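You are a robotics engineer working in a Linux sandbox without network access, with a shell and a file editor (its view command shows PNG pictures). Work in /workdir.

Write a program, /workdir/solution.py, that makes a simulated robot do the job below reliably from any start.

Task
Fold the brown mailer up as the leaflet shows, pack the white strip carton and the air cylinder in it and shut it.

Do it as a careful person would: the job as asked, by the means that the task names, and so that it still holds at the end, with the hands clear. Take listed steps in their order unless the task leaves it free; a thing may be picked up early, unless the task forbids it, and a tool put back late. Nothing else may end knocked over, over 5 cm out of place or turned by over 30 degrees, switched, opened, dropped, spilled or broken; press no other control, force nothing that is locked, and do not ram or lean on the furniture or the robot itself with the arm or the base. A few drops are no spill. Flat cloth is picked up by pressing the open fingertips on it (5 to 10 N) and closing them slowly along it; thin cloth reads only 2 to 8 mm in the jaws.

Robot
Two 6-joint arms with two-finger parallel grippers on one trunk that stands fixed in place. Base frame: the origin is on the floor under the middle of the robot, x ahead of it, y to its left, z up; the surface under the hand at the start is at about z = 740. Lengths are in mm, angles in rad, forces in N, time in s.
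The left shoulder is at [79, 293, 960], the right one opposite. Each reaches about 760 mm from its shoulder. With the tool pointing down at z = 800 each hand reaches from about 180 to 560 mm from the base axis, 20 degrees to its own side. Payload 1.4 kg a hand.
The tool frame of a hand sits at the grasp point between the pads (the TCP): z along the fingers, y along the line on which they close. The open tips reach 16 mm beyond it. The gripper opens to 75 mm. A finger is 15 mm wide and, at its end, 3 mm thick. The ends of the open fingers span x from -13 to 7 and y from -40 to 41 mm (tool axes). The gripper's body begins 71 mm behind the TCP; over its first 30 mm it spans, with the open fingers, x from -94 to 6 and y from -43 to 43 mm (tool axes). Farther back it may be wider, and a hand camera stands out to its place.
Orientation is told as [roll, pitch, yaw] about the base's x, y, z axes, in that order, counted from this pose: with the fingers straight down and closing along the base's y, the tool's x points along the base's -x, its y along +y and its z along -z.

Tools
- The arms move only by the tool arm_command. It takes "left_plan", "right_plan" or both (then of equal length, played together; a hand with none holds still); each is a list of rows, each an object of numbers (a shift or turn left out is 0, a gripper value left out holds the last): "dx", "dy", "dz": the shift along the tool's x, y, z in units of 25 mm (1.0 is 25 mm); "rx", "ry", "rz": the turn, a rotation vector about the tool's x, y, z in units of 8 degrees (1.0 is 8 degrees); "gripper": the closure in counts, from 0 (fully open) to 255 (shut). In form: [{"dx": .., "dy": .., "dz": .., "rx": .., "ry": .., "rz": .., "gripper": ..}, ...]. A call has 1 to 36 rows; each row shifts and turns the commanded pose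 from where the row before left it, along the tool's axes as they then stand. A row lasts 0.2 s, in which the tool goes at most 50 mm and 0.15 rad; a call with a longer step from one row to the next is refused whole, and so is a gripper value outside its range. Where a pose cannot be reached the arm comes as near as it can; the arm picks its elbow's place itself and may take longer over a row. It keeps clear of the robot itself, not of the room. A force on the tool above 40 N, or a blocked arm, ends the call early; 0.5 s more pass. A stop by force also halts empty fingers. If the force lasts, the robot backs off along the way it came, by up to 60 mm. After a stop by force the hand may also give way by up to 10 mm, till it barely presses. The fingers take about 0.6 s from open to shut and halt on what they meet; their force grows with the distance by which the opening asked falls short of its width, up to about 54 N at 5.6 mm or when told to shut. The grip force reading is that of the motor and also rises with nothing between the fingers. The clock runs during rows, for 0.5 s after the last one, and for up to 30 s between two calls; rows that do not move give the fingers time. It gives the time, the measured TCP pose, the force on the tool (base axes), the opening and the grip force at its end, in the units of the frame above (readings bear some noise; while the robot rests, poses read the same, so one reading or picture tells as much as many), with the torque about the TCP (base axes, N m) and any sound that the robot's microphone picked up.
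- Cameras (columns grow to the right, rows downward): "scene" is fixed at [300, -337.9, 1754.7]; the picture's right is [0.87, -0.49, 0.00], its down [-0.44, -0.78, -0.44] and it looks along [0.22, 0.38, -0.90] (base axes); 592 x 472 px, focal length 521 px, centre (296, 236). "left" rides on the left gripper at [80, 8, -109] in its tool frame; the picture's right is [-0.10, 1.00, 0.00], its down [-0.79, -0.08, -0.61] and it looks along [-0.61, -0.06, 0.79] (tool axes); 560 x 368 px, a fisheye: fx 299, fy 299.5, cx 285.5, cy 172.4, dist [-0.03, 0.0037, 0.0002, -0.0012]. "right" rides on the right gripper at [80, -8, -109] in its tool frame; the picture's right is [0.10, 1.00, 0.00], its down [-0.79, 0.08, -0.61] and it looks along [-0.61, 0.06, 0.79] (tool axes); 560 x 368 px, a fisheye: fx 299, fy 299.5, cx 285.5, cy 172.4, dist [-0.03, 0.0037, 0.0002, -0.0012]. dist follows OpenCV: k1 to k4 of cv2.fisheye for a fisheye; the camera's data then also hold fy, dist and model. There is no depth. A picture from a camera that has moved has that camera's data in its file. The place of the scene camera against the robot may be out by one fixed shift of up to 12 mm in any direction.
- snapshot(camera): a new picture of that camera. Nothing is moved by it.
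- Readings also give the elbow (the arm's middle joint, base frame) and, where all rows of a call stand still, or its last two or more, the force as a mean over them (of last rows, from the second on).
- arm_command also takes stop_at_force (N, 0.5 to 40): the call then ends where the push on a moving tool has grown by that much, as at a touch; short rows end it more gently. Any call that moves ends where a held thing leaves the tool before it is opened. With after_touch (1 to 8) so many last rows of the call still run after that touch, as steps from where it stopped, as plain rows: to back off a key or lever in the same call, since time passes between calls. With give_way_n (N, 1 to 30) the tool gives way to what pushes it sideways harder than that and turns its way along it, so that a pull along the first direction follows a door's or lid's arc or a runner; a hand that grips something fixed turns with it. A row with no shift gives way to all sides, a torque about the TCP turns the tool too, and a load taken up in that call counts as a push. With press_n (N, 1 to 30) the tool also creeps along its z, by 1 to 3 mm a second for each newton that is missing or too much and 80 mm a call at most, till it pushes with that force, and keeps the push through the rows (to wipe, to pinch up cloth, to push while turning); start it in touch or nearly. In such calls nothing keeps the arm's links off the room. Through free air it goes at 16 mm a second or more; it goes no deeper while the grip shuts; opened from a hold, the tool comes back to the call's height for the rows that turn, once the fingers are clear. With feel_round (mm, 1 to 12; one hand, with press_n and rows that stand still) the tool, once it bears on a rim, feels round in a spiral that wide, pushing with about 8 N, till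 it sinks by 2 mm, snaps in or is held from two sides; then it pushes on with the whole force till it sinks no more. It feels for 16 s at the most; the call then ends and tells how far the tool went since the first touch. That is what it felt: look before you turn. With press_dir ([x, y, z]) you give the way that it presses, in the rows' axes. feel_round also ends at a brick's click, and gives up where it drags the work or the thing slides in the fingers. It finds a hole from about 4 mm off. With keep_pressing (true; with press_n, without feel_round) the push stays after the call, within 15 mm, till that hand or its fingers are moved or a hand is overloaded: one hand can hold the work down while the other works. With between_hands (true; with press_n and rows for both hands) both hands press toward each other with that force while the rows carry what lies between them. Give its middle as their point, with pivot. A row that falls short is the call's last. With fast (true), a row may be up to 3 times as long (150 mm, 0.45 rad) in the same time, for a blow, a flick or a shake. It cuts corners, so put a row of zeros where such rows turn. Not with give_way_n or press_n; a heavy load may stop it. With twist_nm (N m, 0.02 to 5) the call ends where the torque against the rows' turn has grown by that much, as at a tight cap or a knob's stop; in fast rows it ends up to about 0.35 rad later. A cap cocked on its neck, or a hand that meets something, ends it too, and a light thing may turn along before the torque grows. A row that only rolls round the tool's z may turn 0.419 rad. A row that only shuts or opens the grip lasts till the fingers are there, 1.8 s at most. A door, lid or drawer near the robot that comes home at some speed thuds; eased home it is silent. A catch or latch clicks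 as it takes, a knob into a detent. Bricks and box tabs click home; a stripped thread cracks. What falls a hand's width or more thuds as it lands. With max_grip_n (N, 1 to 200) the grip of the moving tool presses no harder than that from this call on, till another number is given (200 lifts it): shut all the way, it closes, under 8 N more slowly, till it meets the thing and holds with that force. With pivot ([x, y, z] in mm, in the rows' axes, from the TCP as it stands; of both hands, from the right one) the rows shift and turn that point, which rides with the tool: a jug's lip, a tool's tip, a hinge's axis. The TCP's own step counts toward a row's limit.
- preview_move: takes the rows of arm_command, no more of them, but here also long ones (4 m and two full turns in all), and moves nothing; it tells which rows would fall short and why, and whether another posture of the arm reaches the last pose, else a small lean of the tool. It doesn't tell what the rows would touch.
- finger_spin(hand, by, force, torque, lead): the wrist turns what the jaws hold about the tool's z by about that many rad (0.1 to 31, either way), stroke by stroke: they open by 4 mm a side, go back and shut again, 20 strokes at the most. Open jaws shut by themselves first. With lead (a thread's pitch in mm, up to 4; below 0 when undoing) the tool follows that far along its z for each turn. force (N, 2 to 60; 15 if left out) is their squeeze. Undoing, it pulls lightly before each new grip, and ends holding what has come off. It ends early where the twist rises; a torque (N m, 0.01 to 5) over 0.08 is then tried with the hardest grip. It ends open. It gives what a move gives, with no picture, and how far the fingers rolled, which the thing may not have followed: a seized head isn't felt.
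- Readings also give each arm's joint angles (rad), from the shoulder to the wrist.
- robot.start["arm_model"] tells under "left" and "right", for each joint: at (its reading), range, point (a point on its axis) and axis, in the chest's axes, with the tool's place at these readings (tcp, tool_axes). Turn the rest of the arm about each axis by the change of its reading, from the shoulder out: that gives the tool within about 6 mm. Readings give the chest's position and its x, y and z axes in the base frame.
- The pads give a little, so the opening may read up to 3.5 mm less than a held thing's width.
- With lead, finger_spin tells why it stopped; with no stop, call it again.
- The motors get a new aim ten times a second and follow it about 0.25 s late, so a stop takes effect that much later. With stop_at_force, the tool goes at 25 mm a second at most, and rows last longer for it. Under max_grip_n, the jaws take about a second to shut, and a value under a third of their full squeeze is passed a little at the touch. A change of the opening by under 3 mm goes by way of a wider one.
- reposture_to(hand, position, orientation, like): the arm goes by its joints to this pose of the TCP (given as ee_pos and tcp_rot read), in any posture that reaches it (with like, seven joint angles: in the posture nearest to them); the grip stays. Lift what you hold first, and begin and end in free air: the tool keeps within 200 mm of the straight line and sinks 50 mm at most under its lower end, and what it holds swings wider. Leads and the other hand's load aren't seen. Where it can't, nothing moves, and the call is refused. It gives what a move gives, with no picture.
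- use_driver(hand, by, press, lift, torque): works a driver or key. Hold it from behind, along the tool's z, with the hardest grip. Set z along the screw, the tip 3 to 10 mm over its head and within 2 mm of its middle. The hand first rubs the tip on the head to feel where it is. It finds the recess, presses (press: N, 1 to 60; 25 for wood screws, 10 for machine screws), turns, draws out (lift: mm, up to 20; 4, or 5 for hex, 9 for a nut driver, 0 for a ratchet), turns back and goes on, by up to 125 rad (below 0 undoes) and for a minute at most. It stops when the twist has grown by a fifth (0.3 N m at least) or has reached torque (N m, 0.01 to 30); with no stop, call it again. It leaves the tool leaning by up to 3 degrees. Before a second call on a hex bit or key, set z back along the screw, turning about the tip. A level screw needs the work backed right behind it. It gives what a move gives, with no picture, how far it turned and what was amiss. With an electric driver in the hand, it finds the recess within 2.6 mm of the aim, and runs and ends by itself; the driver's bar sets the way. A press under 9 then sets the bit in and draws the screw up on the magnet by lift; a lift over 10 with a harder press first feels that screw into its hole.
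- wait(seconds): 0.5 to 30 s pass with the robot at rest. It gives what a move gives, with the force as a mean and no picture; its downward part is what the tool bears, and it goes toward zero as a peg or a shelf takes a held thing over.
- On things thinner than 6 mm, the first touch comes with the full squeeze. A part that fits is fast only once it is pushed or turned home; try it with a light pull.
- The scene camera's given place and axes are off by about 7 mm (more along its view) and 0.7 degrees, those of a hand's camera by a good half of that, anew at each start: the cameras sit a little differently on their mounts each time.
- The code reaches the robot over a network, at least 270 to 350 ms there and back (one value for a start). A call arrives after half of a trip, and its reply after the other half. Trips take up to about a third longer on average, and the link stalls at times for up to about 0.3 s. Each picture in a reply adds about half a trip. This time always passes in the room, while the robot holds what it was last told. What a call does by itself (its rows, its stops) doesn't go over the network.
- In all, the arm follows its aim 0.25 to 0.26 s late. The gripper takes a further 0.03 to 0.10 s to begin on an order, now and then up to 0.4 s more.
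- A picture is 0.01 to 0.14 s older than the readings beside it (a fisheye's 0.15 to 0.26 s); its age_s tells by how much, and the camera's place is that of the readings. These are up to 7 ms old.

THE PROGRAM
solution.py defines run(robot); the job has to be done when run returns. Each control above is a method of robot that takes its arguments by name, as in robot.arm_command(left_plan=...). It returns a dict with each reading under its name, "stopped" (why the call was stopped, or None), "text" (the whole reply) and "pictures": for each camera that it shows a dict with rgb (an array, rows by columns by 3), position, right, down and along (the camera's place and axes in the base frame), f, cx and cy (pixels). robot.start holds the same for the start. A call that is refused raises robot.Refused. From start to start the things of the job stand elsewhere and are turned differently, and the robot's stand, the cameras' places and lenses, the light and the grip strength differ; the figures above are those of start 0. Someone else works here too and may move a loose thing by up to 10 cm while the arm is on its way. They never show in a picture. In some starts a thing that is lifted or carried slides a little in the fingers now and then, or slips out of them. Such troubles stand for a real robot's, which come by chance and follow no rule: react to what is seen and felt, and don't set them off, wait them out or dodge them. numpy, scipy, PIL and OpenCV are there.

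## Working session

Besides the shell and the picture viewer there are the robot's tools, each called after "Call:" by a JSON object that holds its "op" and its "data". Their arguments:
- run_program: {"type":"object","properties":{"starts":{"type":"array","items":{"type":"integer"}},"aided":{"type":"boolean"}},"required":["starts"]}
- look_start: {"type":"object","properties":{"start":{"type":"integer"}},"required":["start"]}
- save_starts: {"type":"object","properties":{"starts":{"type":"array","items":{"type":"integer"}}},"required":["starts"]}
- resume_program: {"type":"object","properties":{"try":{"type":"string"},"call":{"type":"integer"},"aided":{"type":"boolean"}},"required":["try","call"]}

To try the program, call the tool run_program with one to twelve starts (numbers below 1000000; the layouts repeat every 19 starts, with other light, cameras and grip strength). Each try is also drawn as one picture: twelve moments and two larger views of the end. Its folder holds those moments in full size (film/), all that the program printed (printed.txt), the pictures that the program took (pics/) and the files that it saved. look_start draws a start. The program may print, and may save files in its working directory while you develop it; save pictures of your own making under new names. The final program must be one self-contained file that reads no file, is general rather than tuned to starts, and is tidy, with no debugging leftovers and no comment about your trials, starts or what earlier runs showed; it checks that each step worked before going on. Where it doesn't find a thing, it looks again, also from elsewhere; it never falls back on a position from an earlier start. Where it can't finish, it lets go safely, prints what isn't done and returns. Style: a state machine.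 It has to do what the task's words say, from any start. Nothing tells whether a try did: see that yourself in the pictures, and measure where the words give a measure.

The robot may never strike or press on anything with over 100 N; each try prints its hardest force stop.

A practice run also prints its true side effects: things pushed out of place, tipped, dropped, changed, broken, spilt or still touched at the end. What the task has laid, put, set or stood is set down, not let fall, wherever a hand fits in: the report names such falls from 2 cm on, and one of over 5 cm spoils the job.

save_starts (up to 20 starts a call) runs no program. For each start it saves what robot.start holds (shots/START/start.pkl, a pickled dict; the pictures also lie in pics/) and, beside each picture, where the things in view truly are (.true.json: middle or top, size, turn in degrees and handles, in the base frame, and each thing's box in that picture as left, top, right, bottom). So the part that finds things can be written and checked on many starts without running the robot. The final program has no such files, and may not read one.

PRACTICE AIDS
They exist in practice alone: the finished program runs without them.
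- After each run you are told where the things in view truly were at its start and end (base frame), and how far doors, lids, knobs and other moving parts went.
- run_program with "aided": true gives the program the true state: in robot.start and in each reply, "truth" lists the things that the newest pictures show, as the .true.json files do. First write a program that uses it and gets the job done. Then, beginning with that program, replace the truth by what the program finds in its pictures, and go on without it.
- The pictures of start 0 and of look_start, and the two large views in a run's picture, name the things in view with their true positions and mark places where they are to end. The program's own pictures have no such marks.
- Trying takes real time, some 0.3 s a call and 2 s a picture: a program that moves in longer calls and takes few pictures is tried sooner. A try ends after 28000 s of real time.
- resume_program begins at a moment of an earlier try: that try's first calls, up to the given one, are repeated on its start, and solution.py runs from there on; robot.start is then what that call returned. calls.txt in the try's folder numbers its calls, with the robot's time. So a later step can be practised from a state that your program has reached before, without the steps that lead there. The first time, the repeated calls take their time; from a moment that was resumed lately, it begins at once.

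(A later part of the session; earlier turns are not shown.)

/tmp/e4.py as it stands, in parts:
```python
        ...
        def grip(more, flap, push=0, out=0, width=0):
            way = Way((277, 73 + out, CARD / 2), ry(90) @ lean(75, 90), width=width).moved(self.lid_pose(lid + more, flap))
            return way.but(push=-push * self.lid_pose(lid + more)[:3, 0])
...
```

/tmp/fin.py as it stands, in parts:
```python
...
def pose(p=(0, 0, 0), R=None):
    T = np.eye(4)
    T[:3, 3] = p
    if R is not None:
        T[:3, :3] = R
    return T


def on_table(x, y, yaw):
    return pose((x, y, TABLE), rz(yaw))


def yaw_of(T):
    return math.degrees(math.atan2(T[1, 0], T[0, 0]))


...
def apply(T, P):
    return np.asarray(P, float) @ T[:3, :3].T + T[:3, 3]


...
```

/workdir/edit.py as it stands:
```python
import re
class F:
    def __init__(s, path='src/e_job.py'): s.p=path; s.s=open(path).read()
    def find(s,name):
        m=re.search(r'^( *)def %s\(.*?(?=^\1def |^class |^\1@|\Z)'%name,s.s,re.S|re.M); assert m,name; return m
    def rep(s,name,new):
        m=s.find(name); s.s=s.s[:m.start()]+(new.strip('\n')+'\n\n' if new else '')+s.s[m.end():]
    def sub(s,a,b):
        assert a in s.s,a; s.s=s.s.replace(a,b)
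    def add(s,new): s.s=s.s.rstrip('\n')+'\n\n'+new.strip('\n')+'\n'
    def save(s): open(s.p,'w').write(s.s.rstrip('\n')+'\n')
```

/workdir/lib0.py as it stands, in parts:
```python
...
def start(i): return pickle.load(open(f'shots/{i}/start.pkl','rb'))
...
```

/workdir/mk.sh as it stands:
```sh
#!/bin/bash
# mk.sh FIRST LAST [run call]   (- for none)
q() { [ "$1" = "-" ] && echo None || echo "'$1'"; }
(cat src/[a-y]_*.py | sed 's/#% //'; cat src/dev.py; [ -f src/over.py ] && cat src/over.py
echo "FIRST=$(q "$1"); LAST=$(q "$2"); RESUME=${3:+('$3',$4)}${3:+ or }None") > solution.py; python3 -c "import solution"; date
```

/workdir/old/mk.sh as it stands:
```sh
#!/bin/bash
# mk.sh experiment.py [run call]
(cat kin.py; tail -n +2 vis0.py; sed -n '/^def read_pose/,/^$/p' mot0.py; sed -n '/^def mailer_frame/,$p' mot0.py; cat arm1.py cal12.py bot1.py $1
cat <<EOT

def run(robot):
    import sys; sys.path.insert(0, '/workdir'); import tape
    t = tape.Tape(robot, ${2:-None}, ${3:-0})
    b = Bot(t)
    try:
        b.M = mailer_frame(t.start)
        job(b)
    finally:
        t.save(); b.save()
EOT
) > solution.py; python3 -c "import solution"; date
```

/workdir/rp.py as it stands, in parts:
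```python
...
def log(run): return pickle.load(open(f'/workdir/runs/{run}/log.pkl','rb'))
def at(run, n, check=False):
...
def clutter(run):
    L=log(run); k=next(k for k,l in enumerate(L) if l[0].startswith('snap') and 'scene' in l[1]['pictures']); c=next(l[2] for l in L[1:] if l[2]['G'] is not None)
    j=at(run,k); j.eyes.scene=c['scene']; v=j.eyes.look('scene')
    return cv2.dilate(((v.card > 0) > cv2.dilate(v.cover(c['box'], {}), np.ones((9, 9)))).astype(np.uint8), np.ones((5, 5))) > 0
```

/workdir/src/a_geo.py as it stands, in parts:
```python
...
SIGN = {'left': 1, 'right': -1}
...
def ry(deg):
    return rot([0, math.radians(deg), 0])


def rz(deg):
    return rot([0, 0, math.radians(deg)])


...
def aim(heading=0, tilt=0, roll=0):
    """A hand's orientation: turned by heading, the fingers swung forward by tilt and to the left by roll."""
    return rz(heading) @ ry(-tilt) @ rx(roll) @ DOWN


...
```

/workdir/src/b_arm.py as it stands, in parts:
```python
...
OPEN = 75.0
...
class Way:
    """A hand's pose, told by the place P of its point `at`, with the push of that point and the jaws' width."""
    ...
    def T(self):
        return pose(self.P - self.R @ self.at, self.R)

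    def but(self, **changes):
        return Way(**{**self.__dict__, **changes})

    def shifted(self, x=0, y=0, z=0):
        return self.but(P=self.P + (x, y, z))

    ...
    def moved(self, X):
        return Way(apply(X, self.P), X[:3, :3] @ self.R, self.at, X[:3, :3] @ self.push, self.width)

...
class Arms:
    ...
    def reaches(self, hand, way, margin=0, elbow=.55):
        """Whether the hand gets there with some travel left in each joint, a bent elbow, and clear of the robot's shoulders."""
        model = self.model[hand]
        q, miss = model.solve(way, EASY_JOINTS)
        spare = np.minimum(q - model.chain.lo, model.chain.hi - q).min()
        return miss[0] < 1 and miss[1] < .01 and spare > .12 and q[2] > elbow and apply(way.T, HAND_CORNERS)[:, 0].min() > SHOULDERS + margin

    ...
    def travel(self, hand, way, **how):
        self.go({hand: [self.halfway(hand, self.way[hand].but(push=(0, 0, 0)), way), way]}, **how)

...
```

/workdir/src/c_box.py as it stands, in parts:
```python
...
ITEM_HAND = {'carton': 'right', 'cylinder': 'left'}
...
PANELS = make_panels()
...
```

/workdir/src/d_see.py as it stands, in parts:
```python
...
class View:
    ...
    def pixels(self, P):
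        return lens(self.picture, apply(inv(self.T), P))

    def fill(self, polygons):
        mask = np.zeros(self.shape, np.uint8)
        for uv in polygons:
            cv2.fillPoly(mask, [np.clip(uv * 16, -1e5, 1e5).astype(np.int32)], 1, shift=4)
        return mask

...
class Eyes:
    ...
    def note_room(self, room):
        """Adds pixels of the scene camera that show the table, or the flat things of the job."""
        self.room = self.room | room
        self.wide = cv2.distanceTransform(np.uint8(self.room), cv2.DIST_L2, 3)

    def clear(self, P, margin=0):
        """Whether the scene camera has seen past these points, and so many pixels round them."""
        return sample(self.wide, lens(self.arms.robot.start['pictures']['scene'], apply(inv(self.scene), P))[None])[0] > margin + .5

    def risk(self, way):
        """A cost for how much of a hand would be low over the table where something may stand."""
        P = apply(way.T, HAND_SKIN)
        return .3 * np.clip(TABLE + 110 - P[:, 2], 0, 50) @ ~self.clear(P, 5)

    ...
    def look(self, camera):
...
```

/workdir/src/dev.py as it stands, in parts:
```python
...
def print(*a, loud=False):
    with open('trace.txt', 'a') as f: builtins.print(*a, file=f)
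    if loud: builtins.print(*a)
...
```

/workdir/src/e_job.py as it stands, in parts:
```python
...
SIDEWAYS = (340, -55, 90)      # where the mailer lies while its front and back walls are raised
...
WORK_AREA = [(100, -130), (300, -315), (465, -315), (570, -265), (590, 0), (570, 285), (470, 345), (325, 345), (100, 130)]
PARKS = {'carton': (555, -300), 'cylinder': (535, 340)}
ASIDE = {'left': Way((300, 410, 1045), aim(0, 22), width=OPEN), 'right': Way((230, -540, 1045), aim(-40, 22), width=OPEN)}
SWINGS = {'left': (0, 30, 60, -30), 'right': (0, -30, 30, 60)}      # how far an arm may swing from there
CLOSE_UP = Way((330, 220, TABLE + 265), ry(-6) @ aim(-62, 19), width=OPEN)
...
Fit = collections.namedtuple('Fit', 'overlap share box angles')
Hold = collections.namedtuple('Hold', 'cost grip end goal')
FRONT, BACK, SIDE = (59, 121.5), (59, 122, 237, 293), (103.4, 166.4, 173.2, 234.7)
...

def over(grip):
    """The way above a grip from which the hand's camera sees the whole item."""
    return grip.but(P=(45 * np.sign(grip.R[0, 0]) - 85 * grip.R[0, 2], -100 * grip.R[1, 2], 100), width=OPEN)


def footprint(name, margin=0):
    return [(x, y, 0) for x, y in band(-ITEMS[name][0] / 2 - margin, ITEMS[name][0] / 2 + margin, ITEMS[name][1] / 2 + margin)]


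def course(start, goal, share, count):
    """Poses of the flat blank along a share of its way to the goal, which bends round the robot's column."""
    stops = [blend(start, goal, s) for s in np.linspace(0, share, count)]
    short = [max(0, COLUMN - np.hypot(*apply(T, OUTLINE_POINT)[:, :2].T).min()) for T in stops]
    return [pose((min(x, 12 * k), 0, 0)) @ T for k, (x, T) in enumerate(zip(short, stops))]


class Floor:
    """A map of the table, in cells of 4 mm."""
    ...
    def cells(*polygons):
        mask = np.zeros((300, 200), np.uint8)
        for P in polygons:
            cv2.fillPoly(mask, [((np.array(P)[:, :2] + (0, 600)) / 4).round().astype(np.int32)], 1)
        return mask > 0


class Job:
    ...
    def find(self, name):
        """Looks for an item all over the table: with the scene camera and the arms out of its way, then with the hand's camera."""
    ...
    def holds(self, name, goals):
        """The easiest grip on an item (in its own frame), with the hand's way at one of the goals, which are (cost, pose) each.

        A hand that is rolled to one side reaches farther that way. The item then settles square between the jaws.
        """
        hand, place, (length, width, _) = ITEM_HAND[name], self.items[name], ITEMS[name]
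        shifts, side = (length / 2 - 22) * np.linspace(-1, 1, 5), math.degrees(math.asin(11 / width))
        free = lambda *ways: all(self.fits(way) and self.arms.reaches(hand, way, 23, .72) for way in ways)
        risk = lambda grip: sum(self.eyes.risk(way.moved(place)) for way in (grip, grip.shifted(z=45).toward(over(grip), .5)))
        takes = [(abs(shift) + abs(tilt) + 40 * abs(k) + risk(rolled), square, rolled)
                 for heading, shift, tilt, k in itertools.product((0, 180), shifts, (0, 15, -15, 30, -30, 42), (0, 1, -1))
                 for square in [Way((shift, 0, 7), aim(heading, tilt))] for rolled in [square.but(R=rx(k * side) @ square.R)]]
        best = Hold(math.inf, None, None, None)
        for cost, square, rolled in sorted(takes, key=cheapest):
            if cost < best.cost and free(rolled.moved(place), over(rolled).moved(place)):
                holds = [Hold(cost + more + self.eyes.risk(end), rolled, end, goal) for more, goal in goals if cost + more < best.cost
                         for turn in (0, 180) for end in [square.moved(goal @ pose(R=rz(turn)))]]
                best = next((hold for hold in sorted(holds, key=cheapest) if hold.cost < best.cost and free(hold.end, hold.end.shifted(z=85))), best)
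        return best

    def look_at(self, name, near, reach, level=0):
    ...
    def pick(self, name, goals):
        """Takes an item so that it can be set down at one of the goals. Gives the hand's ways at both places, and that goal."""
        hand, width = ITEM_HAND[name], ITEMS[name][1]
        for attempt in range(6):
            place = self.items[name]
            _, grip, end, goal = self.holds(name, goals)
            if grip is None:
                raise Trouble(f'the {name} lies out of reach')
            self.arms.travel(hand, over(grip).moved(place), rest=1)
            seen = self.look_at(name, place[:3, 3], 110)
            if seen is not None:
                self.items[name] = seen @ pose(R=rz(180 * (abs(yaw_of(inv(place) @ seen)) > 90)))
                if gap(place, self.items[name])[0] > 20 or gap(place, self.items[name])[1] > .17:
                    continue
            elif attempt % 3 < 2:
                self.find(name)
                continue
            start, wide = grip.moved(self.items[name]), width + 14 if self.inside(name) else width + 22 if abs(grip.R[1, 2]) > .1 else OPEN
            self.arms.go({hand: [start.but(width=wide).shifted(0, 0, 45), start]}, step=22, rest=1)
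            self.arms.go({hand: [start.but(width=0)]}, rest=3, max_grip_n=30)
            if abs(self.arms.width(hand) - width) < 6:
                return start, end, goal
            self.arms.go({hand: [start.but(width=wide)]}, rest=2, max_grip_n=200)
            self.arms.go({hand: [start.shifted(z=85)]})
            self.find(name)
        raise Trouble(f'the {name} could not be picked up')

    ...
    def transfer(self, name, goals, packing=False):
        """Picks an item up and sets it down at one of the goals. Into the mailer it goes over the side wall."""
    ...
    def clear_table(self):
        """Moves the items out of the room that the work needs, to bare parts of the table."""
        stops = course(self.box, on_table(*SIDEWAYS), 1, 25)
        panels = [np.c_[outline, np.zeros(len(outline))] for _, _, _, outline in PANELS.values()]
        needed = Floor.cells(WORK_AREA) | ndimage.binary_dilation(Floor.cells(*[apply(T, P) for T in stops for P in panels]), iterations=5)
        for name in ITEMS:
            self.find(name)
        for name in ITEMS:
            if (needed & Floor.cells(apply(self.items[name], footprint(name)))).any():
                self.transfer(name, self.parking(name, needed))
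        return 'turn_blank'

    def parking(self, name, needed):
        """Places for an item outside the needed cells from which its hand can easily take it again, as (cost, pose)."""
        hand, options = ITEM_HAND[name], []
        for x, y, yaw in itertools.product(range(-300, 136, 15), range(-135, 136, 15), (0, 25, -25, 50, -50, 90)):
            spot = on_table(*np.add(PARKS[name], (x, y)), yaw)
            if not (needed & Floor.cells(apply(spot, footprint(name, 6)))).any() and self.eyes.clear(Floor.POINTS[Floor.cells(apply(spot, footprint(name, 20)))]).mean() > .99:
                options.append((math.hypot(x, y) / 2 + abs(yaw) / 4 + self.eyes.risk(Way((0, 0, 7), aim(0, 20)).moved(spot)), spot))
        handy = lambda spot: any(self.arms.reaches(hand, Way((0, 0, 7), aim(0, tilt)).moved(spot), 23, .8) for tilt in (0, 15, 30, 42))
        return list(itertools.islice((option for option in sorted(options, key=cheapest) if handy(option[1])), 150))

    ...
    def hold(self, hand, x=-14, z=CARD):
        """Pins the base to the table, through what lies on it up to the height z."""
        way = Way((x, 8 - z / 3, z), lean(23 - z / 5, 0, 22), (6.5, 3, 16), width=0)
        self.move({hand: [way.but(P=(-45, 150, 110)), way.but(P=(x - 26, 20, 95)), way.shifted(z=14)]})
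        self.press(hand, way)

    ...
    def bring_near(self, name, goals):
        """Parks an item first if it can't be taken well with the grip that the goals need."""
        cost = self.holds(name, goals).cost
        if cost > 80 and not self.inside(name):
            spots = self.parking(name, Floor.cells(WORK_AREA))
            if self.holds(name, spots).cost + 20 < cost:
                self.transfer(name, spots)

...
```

View /workdir/pics/m.png

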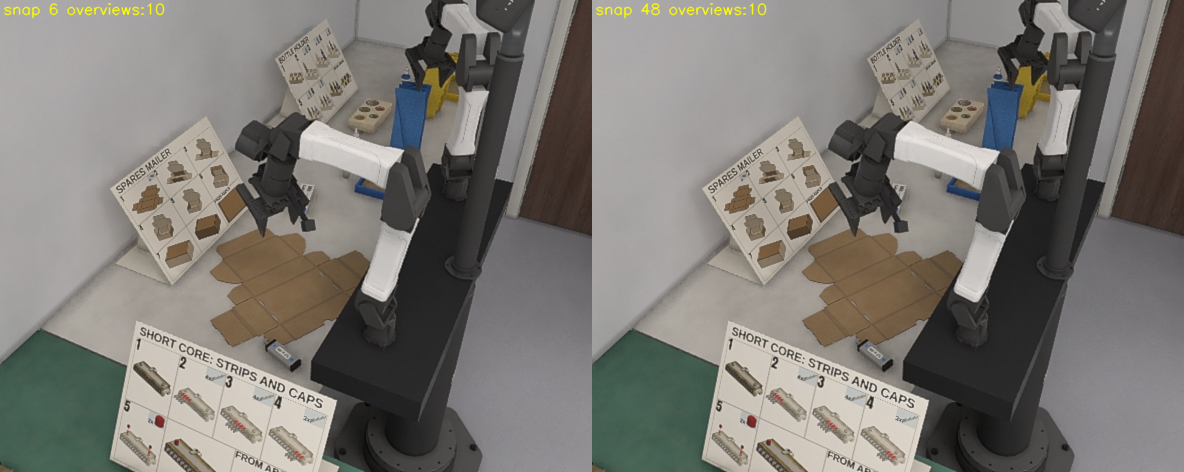

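```bash
cd /workdir && cat > q5.py <<'E'
from rp import *
import time
run='064_start155'
j=at(run,48,True); j.eyes.clutter=clutter(run); L=log(run)
views=[]
for k in (39,42,45,48):
    jj=at(run,k); jj.eyes.clutter=j.eyes.clutter; views.append(jj.eyes.look('scene'))
j.overviews=lambda: iter(views[:3]); j.find('carton'); j.overviews=lambda: iter(views[3:]); j.find('cylinder')
stops = course(j.box, on_table(*SIDEWAYS), 1, 25)
panels = [np.c_[outline, np.zeros(len(outline))] for _, _, _, outline in PANELS.values()]
needed = Floor.cells(WORK_AREA) | ndimage.binary_dilation(Floor.cells(*[apply(T, P) for T in stops for P in panels]), iterations=5)
spots=j.parking('cylinder',needed); print(len(spots),[(round(c),T[:2,3].round().tolist(),round(yaw_of(T))) for c,T in spots[:5]])
t=time.time(); h=j.holds('cylinder',spots); print(h.cost,time.time()-t)
place=j.items['cylinder']; print(place[:2,3],yaw_of(place))
for dx in (0,9):
  P=pose((dx,0,0))@place
  for heading,shift,tilt in itertools.product((0,180),(-34,0,34),(0,15,-15,30,-30)):
    g=Way((shift,0,7),aim(heading,tilt))
    r=[j.arms.reaches('left',w.moved(P),23,.72) for w in (g,over(g))]
    if any(r): print(dx,heading,shift,tilt,r)
im=np.zeros((300,200,3),np.uint8); im[...,1]=255*j.eyes.clear(Floor.POINTS.reshape(-1,3)[:30000]).reshape(150,200).repeat(1,0).astype(np.uint8).max()*0
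c=np.concatenate([j.eyes.clear(Floor.POINTS[k]) for k in range(300)]).reshape(300,200)
im[...,1]=200*c; im[...,2]=255*needed
cv2.imwrite('pics/m.png',cv2.resize(im[::-1,::-1].transpose(1,0,2),None,fx=3,fy=3,interpolation=0))
E
python3 q5.py
```

```text
51 [(94, [565.0, 340.0], -25), (114, [565.0, 325.0], -50), (115, [580.0, 340.0], 0), (119, [580.0, 340.0], -25), (138, [580.0, 355.0], 0)]
inf 36.02082681655884
[265.5 359.7] -19.99999999999999
0 0 -34 -30 [np.True_, np.True_]
0 0 0 -15 [np.True_, np.False_]
0 0 0 -30 [np.True_, np.True_]
0 0 34 0 [np.True_, np.False_]
0 0 34 -15 [np.True_, np.False_]
0 0 34 -30 [np.True_, np.True_]
9 0 -34 -30 [np.True_, np.True_]
9 0 0 -15 [np.True_, np.False_]
9 0 0 -30 [np.True_, np.True_]
9 0 34 0 [np.True_, np.False_]
9 0 34 -15 [np.True_, np.False_]
9 0 34 -30 [np.True_, np.True_]
```

View /workdir/pics/m.png

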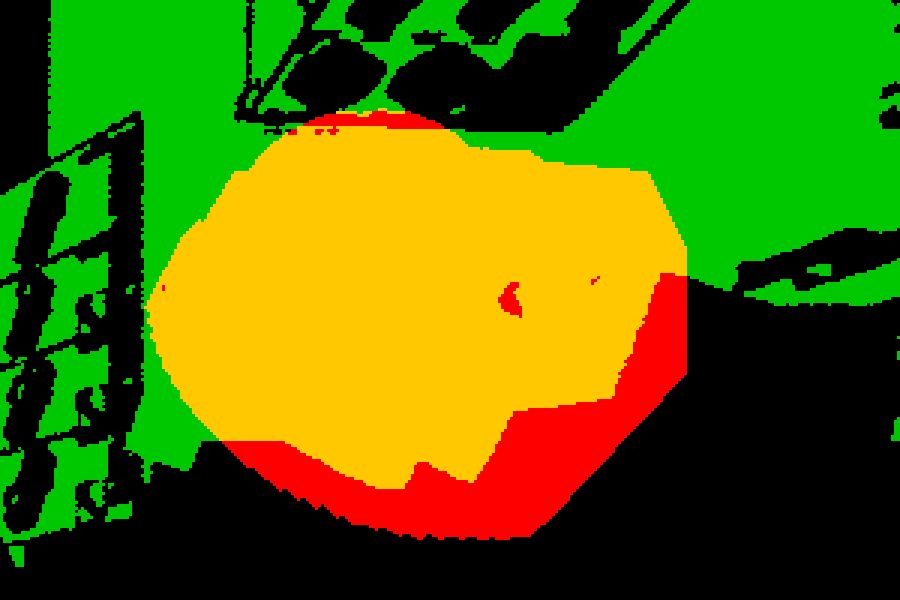

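```bash
cd /workdir && python3 - <<'E'
from edit import F
f=F()
f.sub("Hold = collections.namedtuple('Hold', 'cost grip end goal')","Hold = collections.namedtuple('Hold', 'cost lookout grip end goal')")
f.sub("PARKS = {'carton': (555, -300), 'cylinder': (535, 340)}\n","PARKS = {'carton': (555, -300), 'cylinder': (535, 340)}\nSTOPOVERS = {'carton': (400, -240), 'cylinder': (400, 280)}\n")
f.sub('''def over(grip):
    """The way above a grip from which the hand's camera sees the whole item."""
    return grip.but(P=(45 * np.sign(grip.R[0, 0]) - 85 * grip.R[0, 2], -100 * grip.R[1, 2], 100), width=OPEN)
''','''def over(grip, tilt=0):
    """A way above a grip, tilted against it, from which the hand's camera sees the whole item."""
    R = grip.R @ ry(tilt)
    return Way((45 * np.sign(R[0, 0]) - 85 * R[0, 2], -100 * R[1, 2], 100), R, width=OPEN)
''')
f.sub('''        best = Hold(math.inf, None, None, None)
        for cost, square, rolled in sorted(takes, key=cheapest):
            if cost < best.cost and free(rolled.moved(place), over(rolled).moved(place)):
                holds = [Hold(cost + more + self.eyes.risk(end), rolled, end, goal) for more, goal in goals if cost + more < best.cost
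                         for turn in (0, 180) for end in [square.moved(goal @ pose(R=rz(turn)))]]
                best = next((hold for hold in sorted(holds, key=cheapest) if hold.cost < best.cost and free(hold.end, hold.end.shifted(z=85))), best)
        return best
''','''        best = Hold(math.inf, None, None, None, None)
        for cost, square, rolled in sorted(takes, key=cheapest):
            if cost >= best.cost or not free(rolled.moved(place), rolled.moved(place).shifted(z=45)):
                continue
            lookouts = (over(rolled, tilt).moved(place) for tilt in (0, 15, -15, 30, -30))
            lookout = next(filter(free, lookouts), None)
            holds = [Hold(cost + more + self.eyes.risk(end), lookout, rolled, end, goal) for more, goal in goals if lookout and cost + more < best.cost
                     for turn in (0, 180) for end in [square.moved(goal @ pose(R=rz(turn)))]]
            best = next((hold for hold in sorted(holds, key=cheapest) if hold.cost < best.cost and free(hold.end, hold.end.shifted(z=85))), best)
        return best
''')
f.sub("_, grip, end, goal = self.holds(name, goals)","_, lookout, grip, end, goal = self.holds(name, goals)")
f.sub("self.arms.travel(hand, over(grip).moved(place), rest=1)","self.arms.travel(hand, lookout, rest=1)")
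f.sub('''                self.transfer(name, self.parking(name, needed))
        return 'turn_blank'
''','''                spots = self.parking(name, needed, PARKS[name])
                if self.holds(name, spots).grip is None:
                    self.transfer(name, self.parking(name, Floor.cells(), STOPOVERS[name]))
                self.transfer(name, spots)
        return 'turn_blank'
''')
f.sub('''    def parking(self, name, needed):
        """Places for an item outside the needed cells from which its hand can easily take it again, as (cost, pose)."""''',
'''    def parking(self, name, needed, near):
        """Places for an item, near a point and outside the needed cells, from which its hand can easily take it again, as (cost, pose)."""''')
f.sub("spot = on_table(*np.add(PARKS[name], (x, y)), yaw)","spot = on_table(*np.add(near, (x, y)), yaw)")
f.sub("spots = self.parking(name, Floor.cells(WORK_AREA))","spots = self.parking(name, Floor.cells(WORK_AREA), PARKS[name])")
f.save()
E
./mk.sh - -; cat > q5.py <<'E'
from rp import *
import time,sys
run='064_start155'
j=at(run,48,True); j.eyes.clutter=clutter(run); L=log(run)
views=[]
for k in (39,42,45,48):
    jj=at(run,k); jj.eyes.clutter=j.eyes.clutter; views.append(jj.eyes.look('scene'))
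j.overviews=lambda: iter(views[:3]); j.find('carton'); j.overviews=lambda: iter(views[3:]); j.find('cylinder')
stops = course(j.box, on_table(*SIDEWAYS), 1, 25)
panels = [np.c_[outline, np.zeros(len(outline))] for _, _, _, outline in PANELS.values()]
needed = Floor.cells(WORK_AREA) | ndimage.binary_dilation(Floor.cells(*[apply(T, P) for T in stops for P in panels]), iterations=5)
name=sys.argv[1]
t=time.time(); spots=j.parking(name,needed,PARKS[name]); stop=j.parking(name,Floor.cells(),STOPOVERS[name]); print(len(spots),len(stop),time.time()-t)
s=SIGN[ITEM_HAND[name]]
for x,y,yaw in eval(sys.argv[2]):
    j.items[name]=on_table(x,y*s,yaw); j.eyes.note_room(ndimage.binary_dilation(views[3].fill([views[3].pixels(apply(j.items[name], footprint(name, 22)))]), iterations=4))
    t=time.time(); h=j.holds(name,spots); o=''
    if h.grip is None: h=j.holds(name,stop); o='stopover'
    print((x,y*s,yaw),o,'%.0f'%h.cost,h.grip and (h.grip.P.round().tolist(),round(math.degrees(math.asin(h.grip.R[0,2]))),h.goal[:2,3].tolist(),round(yaw_of(h.goal))),'%.0fs'%(time.time()-t),flush=True)
E
(timeout 560 python3 q5.py cylinder "[(266,360,-20),(275,361,-19),(240,360,0),(240,330,40),(260,380,90),(290,330,90),(230,400,-40),(300,300,60),(310,400,120)]" > o1.txt 2>&1 &) ; timeout 560 python3 q5.py carton "[(266,360,-20),(240,300,0),(300,300,90),(350,330,60),(400,280,130),(450,200,90)]"; sleep 20; cat o1.txt
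```

```text
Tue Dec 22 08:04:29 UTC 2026
150 150 12.304058074951172
(266, -360, -20)  636 ([53.0, 0.0, 7.0], 15, [540.0, -315.0], 25) 30s
(240, -300, 0)  410 ([26.0, 0.0, 7.0], -15, [570.0, -360.0], 50) 19s
(300, -300, 90)  283 ([-26.0, 0.0, 7.0], -30, [585.0, -330.0], 0) 0s
(350, -330, 60)  390 ([53.0, 0.0, 7.0], -15, [585.0, -345.0], 50) 7s
(400, -280, 130)  151 ([26.0, 0.0, 7.0], -42, [630.0, -315.0], 0) 1s
(450, -200, 90)  35 ([0.0, 0.0, 7.0], 15, [555.0, -315.0], 25) 2s
51 150 7.401155233383179
(266, 360, -20) stopover 32 ([17.0, 0.0, 7.0], -15, [400.0, 280.0], 0) 62s
```

```bash
cd /workdir && sleep 200; cat o1.txt; for s in 132 151 105; do grep -E '^==' runs/064_start$s/trace.txt | awk '{print $3,$4}' | sed 's/ t=.*//' | uniq -c | awk '$1>2{printf "%s ",$0}'; echo; done; grep -n -B12 -A6 'TROUBLE' runs/064_start132/trace.txt | cut -c1-200 | head -30
```

```text
51 150 7.401155233383179
(266, 360, -20) stopover 32 ([17.0, 0.0, 7.0], -15, [400.0, 280.0], 0) 62s
(275, 361, -19) stopover 32 ([17.0, 0.0, 7.0], -15, [400.0, 280.0], 0) 96s
(240, 360, 0) stopover 62 ([17.0, 0.0, 7.0], -15, [400.0, 280.0], 0) 58s
(240, 330, 40) stopover 57 ([17.0, 0.0, 7.0], 0, [400.0, 280.0], 0) 58s
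(260, 380, 90)  159 ([0.0, 0.0, 7.0], 42, [565.0, 340.0], -25) 7s
(290, 330, 90)  159 ([0.0, 0.0, 7.0], 42, [565.0, 340.0], -25) 11s
      5 turn_blank       3 turn_back       3 roll_side left       3 pack carton 
      5 turn_blank       3 turn_back       3 pack carton 
      4 turn_blank       3 turn_back       3 pack carton 
283-222 latch:9 l(-38,100,66)d(10,-9,15)F(-1,-1,10)w10g6 M(411,-11,0.5 t0 z1) Lt=57
284-223 latch:9 l(-38,100,66)d(6,-6,4)F(1,-2,12)w10g5 M(409,-7,0.5 t0 z1) B=82 Lt=58 RFe=84
285-224 latch:9 l(-38,100,66)d(4,-5,2)F(1,-1,18)w10 M(409,-7,0.5 t1 z1) Li=119 Lt=59
286-225 latch:9 l(-38,100,66)d(9,-8,8)F(-0,1,6)w10 M(411,-8,0.5 t1 z3) Li=118 Lt=60 stopped: stopped in row 4 (left hand): the held thing left the tool; the commanded pose is now the measured one
287-226 latch:9 l(-38,100,66)d(14,-11,9)F(1,1,2)w10 M(418,-12,0.5 t3 z8) Lt=61 stopped: stopped in row 5 (left hand): the held thing left the tool; the commanded pose is now the measured one
288-227 latch:9 l(-38,100,66)d(16,-12,9)F(-1,1,1)w10 M(420,-14,1.0 t4 z9) stopped: stopped in row 4 (left hand): the held thing left the tool; the commanded pose is now the measured one
289-228 latch:9 l(-38,100,66)d(15,-11,9)F(-0,0,1)w10 M(418,-12,1.0 t3 z7) stopped: stopped in row 4 (left hand): the held thing left the tool; the commanded pose is now the measured one
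290-229 latch:9 l(-38,100,66)d(14,-10,9)F(0,-0,1)w10 M(417,-11,0.7 t2 z6) stopped: stopped in row 4 (left hand): the held thing left the tool; the commanded pose is now the measured one
291-230 latch:9 l(-38,100,66)d(17,-11,11)F(1,-1,0)w10 M(421,-13,1.0 t3 z9) stopped: stopped in row 5 (left hand): the held thing left the tool; the commanded pose is now the measured one
292-231 latch:9 l(-38,100,66)d(15,-8,8)F(1,0,0)w10 M(418,-9,1.0 t2 z5) Lt=62 stopped: stopped in row 5 (left hand): the held thing left the tool; the commanded pose is now the measured one
293-232 latch:9 l(-38,100,66)d(15,-8,8)F(-0,1,1)w10 M(419,-8,1.6 t2 z5) stopped: stopped in row 5 (left hand): the held thing left the tool; the commanded pose is now the measured one
294-233 latch:9 l(-38,100,66)d(14,-7,8)F(0,1,2)w10 M(419,-8,1.6 t2 z6) Li=116 Lt=63 stopped: stopped in row 7 (left hand): the held thing left the tool; the commanded pose is now the measured one
295:TROUBLE 233 roll_side left a move was cut short (stopped in row 7 (left hand): the held thing left the tool; the commanded pose [('roll_side', 1643), ('latch', 1656), ('move', 966)]
296-roll_side left: a move was cut short (stopped in row 7 (left hand): the held thing left the tool; the commanded pose is now the measured one)
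297-234 let_go:6 l(13,92,52)d(-9,3,-11)F(0,-0,-0)w75 M(405,-8,6.8) B=80 LBe=84 LFe=87 Li=74 Lo=54 Lt=35
298-235 let_go:6 r(-62,-216,171)d(-1,-1,-3)F(-0,1,-2)w0 M(405,-8,6.9)
299-236 stand_asi:9 l(13,92,260)d(1,-3,-12)F(-1,1,-1)w75 M(405,-9,7.0)
300-237 stand_asi:10 l(-73,409,305)d(7,-3,3)F(-3,-0,-4)w75 B=80 F=82 RBe=80
301-238 stand_asi:9 r(-62,-216,260)d(1,-1,-0)F(-1,0,-1)w0 Lw=1
```

```bash
cd /workdir && cat > src/over.py <<'E'
TMAX = 2000
_tr = Job.transfer; ONCE = []
def _t(self, name, goals, packing=False):
    if packing and name == 'carton' and not ONCE and round(self.arms.robot.start['pictures']['scene']['position'][0]) % 3 == 1:
        ONCE.append(1); print('FORCED off-centre', loud=True); goals = [(0, pose((0, -19, 0)) @ goals[0][1])]
    return _tr(self, name, goals, packing)
Job.transfer = _t
E
./mk.sh - - ; timeout 500 python3 q4.py 064_start153 064_start156 2>&1 | cut -c1-160 | grep -v 'box=' | tail -22
```

```text
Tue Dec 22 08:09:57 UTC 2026
# 064_start153 [392.7 -82.5] -33 {'carton': ([561.0, -359.0], 17), 'cylinder': ([538.0, 238.0], -139)}
== clear_table 70
   height carton 35
   height cylinder 35
  -> {'carton': ([555.0, -375.0], 0), 'cylinder': ([565.0, 325.0], -25)}
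  drags 3 t=156
   carton 15.0
49 169.1 rise:7       cam-cam=122(right)
   height carton 60
   cylinder 30.688591785722622
   height cylinder 35
# 064_start156 [261.7 -81.5] -13 {'carton': ([525.0, -265.0], -74), 'cylinder': ([357.0, 295.0], 124)}
== clear_table 75
   height carton 60
   height cylinder 35
  -> {'carton': ([570.0, -315.0], 25), 'cylinder': ([535.0, 340.0], -25)}
  drags 3 t=164
   carton 33.533496573262326
49 176.7 rise:7       cam-cam=113(right)
   height carton 95
   cylinder 15.963941554828603
   height cylinder 35
```

Call:
{"op": "run_program", "data": {"starts": [155,157,158,159,160,161,162,163,164,165,168,174], "aided": true}}

```text
start 155: the program ran to its end; ended at 1676 s after 625 calls; force stops 0; side effects: none; picture: runs/065_start155/film.png
truly, at the start (base frame, mm): brown mailer middle [325.0, 156.0, 741.0], turned -118.0 degrees; white strip carton middle [496.0, -216.0, 750.0], turned -76.0 degrees; brown mailer inside top [329.0, 154.0, 743.0], turned -118.0 degrees; air cylinder middle [275.0, 361.0, 751.0], turned -19.0 degrees; red plug gauge middle [432.0, -408.0, 782.0], turned -90.0 degrees; green plug gauge middle [432.0, -478.0, 782.0], turned -90.0 degrees; brown mailer left front ear middle [306.0, 309.0, 741.0], turned to -0.0 degrees (shut 90.0, open 0.0); brown mailer front wall middle [245.0, 199.0, 742.0], turned to 0.0 degrees (shut 90.0, open 0.0); brown mailer left outer wall middle [389.0, 275.0, 741.0], turned to -0.0 degrees (shut 90.0, open 0.0); brown mailer left wall top middle [405.0, 306.0, 741.0], turned to -0.0 degrees (shut 90.0, open 0.0); yellow oil bottle middle [462.0, -552.0, 790.0], turned -90.0 degrees; brown mailer left inner wall middle [421.0, 336.0, 741.0],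 turned to -0.0 degrees (shut 90.0, open 0.0); brown mailer left back ear middle [463.0, 226.0, 741.0], turned to 0.0 degrees (shut 90.0, open 0.0); brown mailer back wall middle [405.0, 114.0, 741.0], turned to -0.0 degrees (shut 90.0, open 0.0); brown mailer right front ear middle [187.0, 87.0, 741.0], turned to -0.0 degrees (shut 90.0, open 0.0); brown mailer right outer wall middle [262.0, 37.0, 741.0], turned to 0.0 degrees (shut 90.0, open 0.0)
truly, at the end (base frame, mm): brown mailer middle [397.0, 22.0, 741.0], turned -90.0 degrees; green plug gauge middle [432.0, -478.0, 782.0], turned -90.0 degrees; leaflet middle [245.0, 661.0, 873.0], turned 180.0 degrees; red plug gauge middle [432.0, -408.0, 782.0], turned -90.0 degrees; yellow oil bottle middle [462.0, -552.0, 790.0], turned -90.0 degrees; brown mailer left wall top middle [398.0, 122.0, 805.0], turned to 76.6 degrees (shut 90.0, open 0.0); brown mailer left front ear middle [361.0, 122.0, 774.0], turned to 89.5 degrees (shut 90.0, open 0.0); brown mailer left outer wall middle [398.0, 125.0, 773.0], turned to 89.7 degrees (shut 90.0, open 0.0)
truly, parts that move: brown mailer left front ear turns from 90 (shut) to 0 (open) degrees: -0 at the start, -11.2 to 146.7 on the way, 89.5 at the end; brown mailer front wall turns from 90 (shut) to 0 (open) degrees: 0 at the start, 0 to 140.3 on the way, 83.4 at the end; brown mailer left outer wall turns from 90 (shut) to 0 (open) degrees: -0 at the start, -0 to 90.4 on the way, 89.7 at the end; brown mailer left wall top turns from 90 (shut) to 0 (open) degrees: -0 at the start, -0 to 80.9 on the way, 76.6 at the end; brown mailer left inner wall turns from 90 (shut) to 0 (open) degrees: -0 at the start, -0.1 to 127.5 on the way, 102.6 at the end; brown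 mailer left back ear turns from 90 (shut) to 0 (open) degrees: 0 at the start, -5.8 to 138.9 on the way, 89.5 at the end; brown mailer back wall turns from 90 (shut) to 0 (open) degrees: -0 at the start, -0 to 137.6 on the way, 89.7 at the end; brown mailer right front ear turns from 90 (shut) to 0 (open) degrees: -0 at the start, -0.9 to 151.3 on the way, 89.7 at the end
END shut t=1676 ['M(397,22,0.0)', 'LFe=90', 'Li=103', 'Lo=90', 'Lt=77']

start 157: the program ran to its end; ended at 1121 s after 417 calls; force stops 0; side effects: none; picture: runs/065_start157/film.png
truly, at the start (base frame, mm): brown mailer middle [429.0, -18.0, 742.0], turned -124.0 degrees; white strip carton middle [568.0, -300.0, 752.0], turned 80.0 degrees; brown mailer inside top [432.0, -20.0, 743.0], turned -124.0 degrees; air cylinder middle [364.0, 274.0, 749.0], turned 88.0 degrees; leaflet middle [345.0, 561.0, 873.0], turned 180.0 degrees; red plug gauge middle [532.0, -508.0, 782.0], turned -90.0 degrees; green plug gauge middle [532.0, -578.0, 782.0], turned -90.0 degrees; brown mailer right inner wall middle [314.0, -187.0, 741.0], turned to 0.0 degrees (shut 90.0, open 0.0); yellow oil bottle middle [562.0, -652.0, 790.0], turned -90.0 degrees; brown mailer right wall top middle [333.0, -158.0, 741.0], turned to 0.0 degrees (shut 90.0, open 0.0); brown mailer left front ear middle [426.0, 137.0, 742.0], turned to -0.0 degrees (shut 90.0, open 0.0); brown mailer right back ear middle [431.0, -172.0, 741.0], turned to 0.0 degrees (shut 90.0, open 0.0)
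truly, at the end (base frame, mm): brown mailer middle [400.0, 9.0, 741.0], turned -91.0 degrees; leaflet middle [345.0, 561.0, 873.0], turned 180.0 degrees; brown mailer left wall top middle [403.0, 109.0, 805.0], turned to 78.2 degrees (shut 90.0, open 0.0); green plug gauge middle [532.0, -578.0, 782.0], turned -90.0 degrees; red plug gauge middle [532.0, -508.0, 782.0], turned -90.0 degrees; brown mailer left front ear middle [366.0, 110.0, 775.0], turned to 89.6 degrees (shut 90.0, open 0.0); brown mailer left outer wall middle [403.0, 112.0, 773.0], turned to 89.6 degrees (shut 90.0, open 0.0); brown mailer left inner wall middle [403.0, 105.0, 775.0], turned to 101.0 degrees (shut 90.0, open 0.0)
truly, parts that move: brown mailer right inner wall turns from 90 (shut) to 0 (open) degrees: 0 at the start, 0 to 135.1 on the way, 100.8 at the end; brown mailer right wall top turns from 90 (shut) to 0 (open) degrees: 0 at the start, -0.1 to 80.3 on the way, 78.4 at the end; brown mailer left front ear turns from 90 (shut) to 0 (open) degrees: -0 at the start, -8.3 to 149.9 on the way, 89.6 at the end; brown mailer right back ear turns from 90 (shut) to 0 (open) degrees: 0 at the start, -6.2 to 133.7 on the way, 89.5 at the end; brown mailer right lid wing turns from 90 (shut) to 0 (open) degrees: 0 at the start, 0 to 141.7 on the way, 89.1 at the end; brown mailer left outer wall turns from 90 (shut) to 0 (open) degrees: -0 at the start, -0.7 to 90.5 on the way, 89.6 at the end; brown mailer left wall top turns from 90 (shut) to 0 (open) degrees: -0 at the start, -0 to 79.9 on the way, 78.2 at the end; brown mailer left inner wall turns from 90 (shut) to 0 (open) degrees: -0 at the start, -0 to 130.9 on the way, 101 at the end
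END shut t=1121 ['M(400,9,-1.0)', 'LFe=90', 'Li=101', 'Lo=90', 'Lt=78']

start 158: the program ran to its end; ended at 1125 s after 428 calls; force stops 0; side effects: none; picture: runs/065_start158/film.png
truly, at the start (base frame, mm): brown mailer middle [302.0, 124.0, 742.0], turned -57.0 degrees; white strip carton middle [429.0, -245.0, 750.0], turned -133.0 degrees; brown mailer inside top [305.0, 126.0, 743.0], turned -57.0 degrees; air cylinder middle [419.0, 320.0, 752.0], turned -64.0 degrees; brown mailer left back ear middle [307.0, 279.0, 742.0], turned to 0.0 degrees (shut 90.0, open 0.0); brown mailer right front ear middle [297.0, -30.0, 742.0], turned to -0.0 degrees (shut 90.0, open 0.0); brown mailer left lid wing middle [389.0, 320.0, 741.0], turned to -0.0 degrees (shut 90.0, open 0.0); brown mailer back wall middle [378.0, 174.0, 741.0], turned to -0.0 degrees (shut 90.0, open 0.0); brown mailer lid middle [452.0, 223.0, 741.0], turned to -0.0 degrees (shut 90.0, open 0.0); brown mailer left outer wall middle [228.0, 237.0, 742.0], turned to 0.0 degrees (shut 90.0, open 0.0); brown mailer right outer wall middle [376.0, 11.0, 742.0], turned to -0.0 degrees (shut 90.0, open 0.0); brown mailer left wall top middle [209.0, 266.0, 742.0], turned to -0.0 degrees (shut 90.0, open 0.0); brown mailer right wall top middle [396.0, -18.0, 742.0], turned to -0.0 degrees (shut 90.0, open 0.0); brown mailer front wall middle [227.0, 74.0, 742.0], turned to 0.0 degrees (shut 90.0, open 0.0); brown mailer right inner wall middle [415.0, -46.0, 742.0], turned to -0.0 degrees (shut 90.0, open 0.0); brown mailer left inner wall middle [190.0, 295.0, 742.0], turned to -0.0 degrees (shut 90.0, open 0.0)
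truly, at the end (base frame, mm): brown mailer middle [400.0, 9.0, 741.0], turned -93.0 degrees; green plug gauge middle [432.0, -478.0, 782.0], turned -90.0 degrees; leaflet middle [245.0, 661.0, 873.0], turned 180.0 degrees; yellow oil bottle middle [462.0, -552.0, 790.0], turned -90.0 degrees; red plug gauge middle [432.0, -408.0, 782.0], turned -90.0 degrees; brown mailer left wall top middle [405.0, 109.0, 805.0], turned to 78.3 degrees (shut 90.0, open 0.0); brown mailer left front ear middle [369.0, 111.0, 774.0], turned to 89.5 degrees (shut 90.0, open 0.0); brown mailer left outer wall middle [405.0, 112.0, 773.0], turned to 89.6 degrees (shut 90.0, open 0.0); brown mailer left inner wall middle [405.0, 105.0, 775.0], turned to 100.9 degrees (shut 90.0, open 0.0)
truly, parts that move: brown mailer left back ear turns from 90 (shut) to 0 (open) degrees: 0 at the start, -7.5 to 143.1 on the way, 89.5 at the end; brown mailer right front ear turns from 90 (shut) to 0 (open) degrees: -0 at the start, -7.9 to 145.5 on the way, 89.5 at the end; brown mailer left lid wing turns from 90 (shut) to 0 (open) degrees: -0 at the start, -0 to 144 on the way, 89.1 at the end; brown mailer back wall turns from 90 (shut) to 0 (open) degrees: -0 at the start, -0 to 138.5 on the way, 86.8 at the end; brown mailer lid turns from 90 (shut) to 0 (open) degrees: -0 at the start, -0 to 95.6 on the way, 95.5 at the end; brown mailer left outer wall turns from 90 (shut) to 0 (open) degrees: 0 at the start, 0 to 90.6 on the way, 89.6 at the end; brown mailer right outer wall turns from 90 (shut) to 0 (open) degrees: -0 at the start, -0 to 90.4 on the way, 89.6 at the end; brown mailer left wall top turns from 90 (shut) to 0 (open) degrees: -0 at the start, -0.6 to 80.3 on the way, 78.3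 at the end
END shut t=1125 ['M(400,9,-3.0)', 'LFe=90', 'Li=101', 'Lo=90', 'Lt=78']

start 159: the simulator could not run this start; take another

start 160: the program ran to its end; ended at 1201 s after 448 calls; force stops 0; side effects: none; picture: runs/065_start160/film.png
truly, at the start (base frame, mm): brown mailer middle [386.0, -60.0, 741.0], turned -85.0 degrees; white strip carton middle [686.0, -251.0, 750.0], turned -177.0 degrees; brown mailer inside top [390.0, -60.0, 743.0], turned -85.0 degrees; air cylinder middle [616.0, 219.0, 749.0], turned -121.0 degrees; brown mailer right front ear middle [309.0, -194.0, 741.0], turned to -0.0 degrees (shut 90.0, open 0.0); brown mailer right outer wall middle [399.0, -195.0, 741.0], turned to -0.0 degrees (shut 90.0, open 0.0); brown mailer right wall top middle [402.0, -229.0, 741.0], turned to 0.0 degrees (shut 90.0, open 0.0); leaflet middle [345.0, 611.0, 873.0], turned 180.0 degrees; brown mailer right inner wall middle [405.0, -264.0, 741.0], turned to 0.0 degrees (shut 90.0, open 0.0); brown mailer front wall middle [296.0, -69.0, 741.0], turned to 0.0 degrees (shut 90.0, open 0.0); brown mailer right back ear middle [487.0, -178.0, 741.0], turned to 0.0 degrees (shut 90.0, open 0.0); brown mailer back wall middle [476.0, -52.0, 741.0], turned to -0.0 degrees (shut 90.0, open 0.0); brown mailer right lid wing middle [576.0, -159.0, 741.0], turned to 0.0 degrees (shut 90.0, open 0.0); brown mailer left front ear middle [286.0, 57.0, 741.0], turned to -0.0 degrees (shut 90.0, open 0.0); brown mailer lid middle [565.0, -44.0, 741.0], turned to -0.0 degrees (shut 90.0, open 0.0); brown mailer left outer wall middle [374.0, 74.0, 741.0], turned to -0.0 degrees (shut 90.0, open 0.0)
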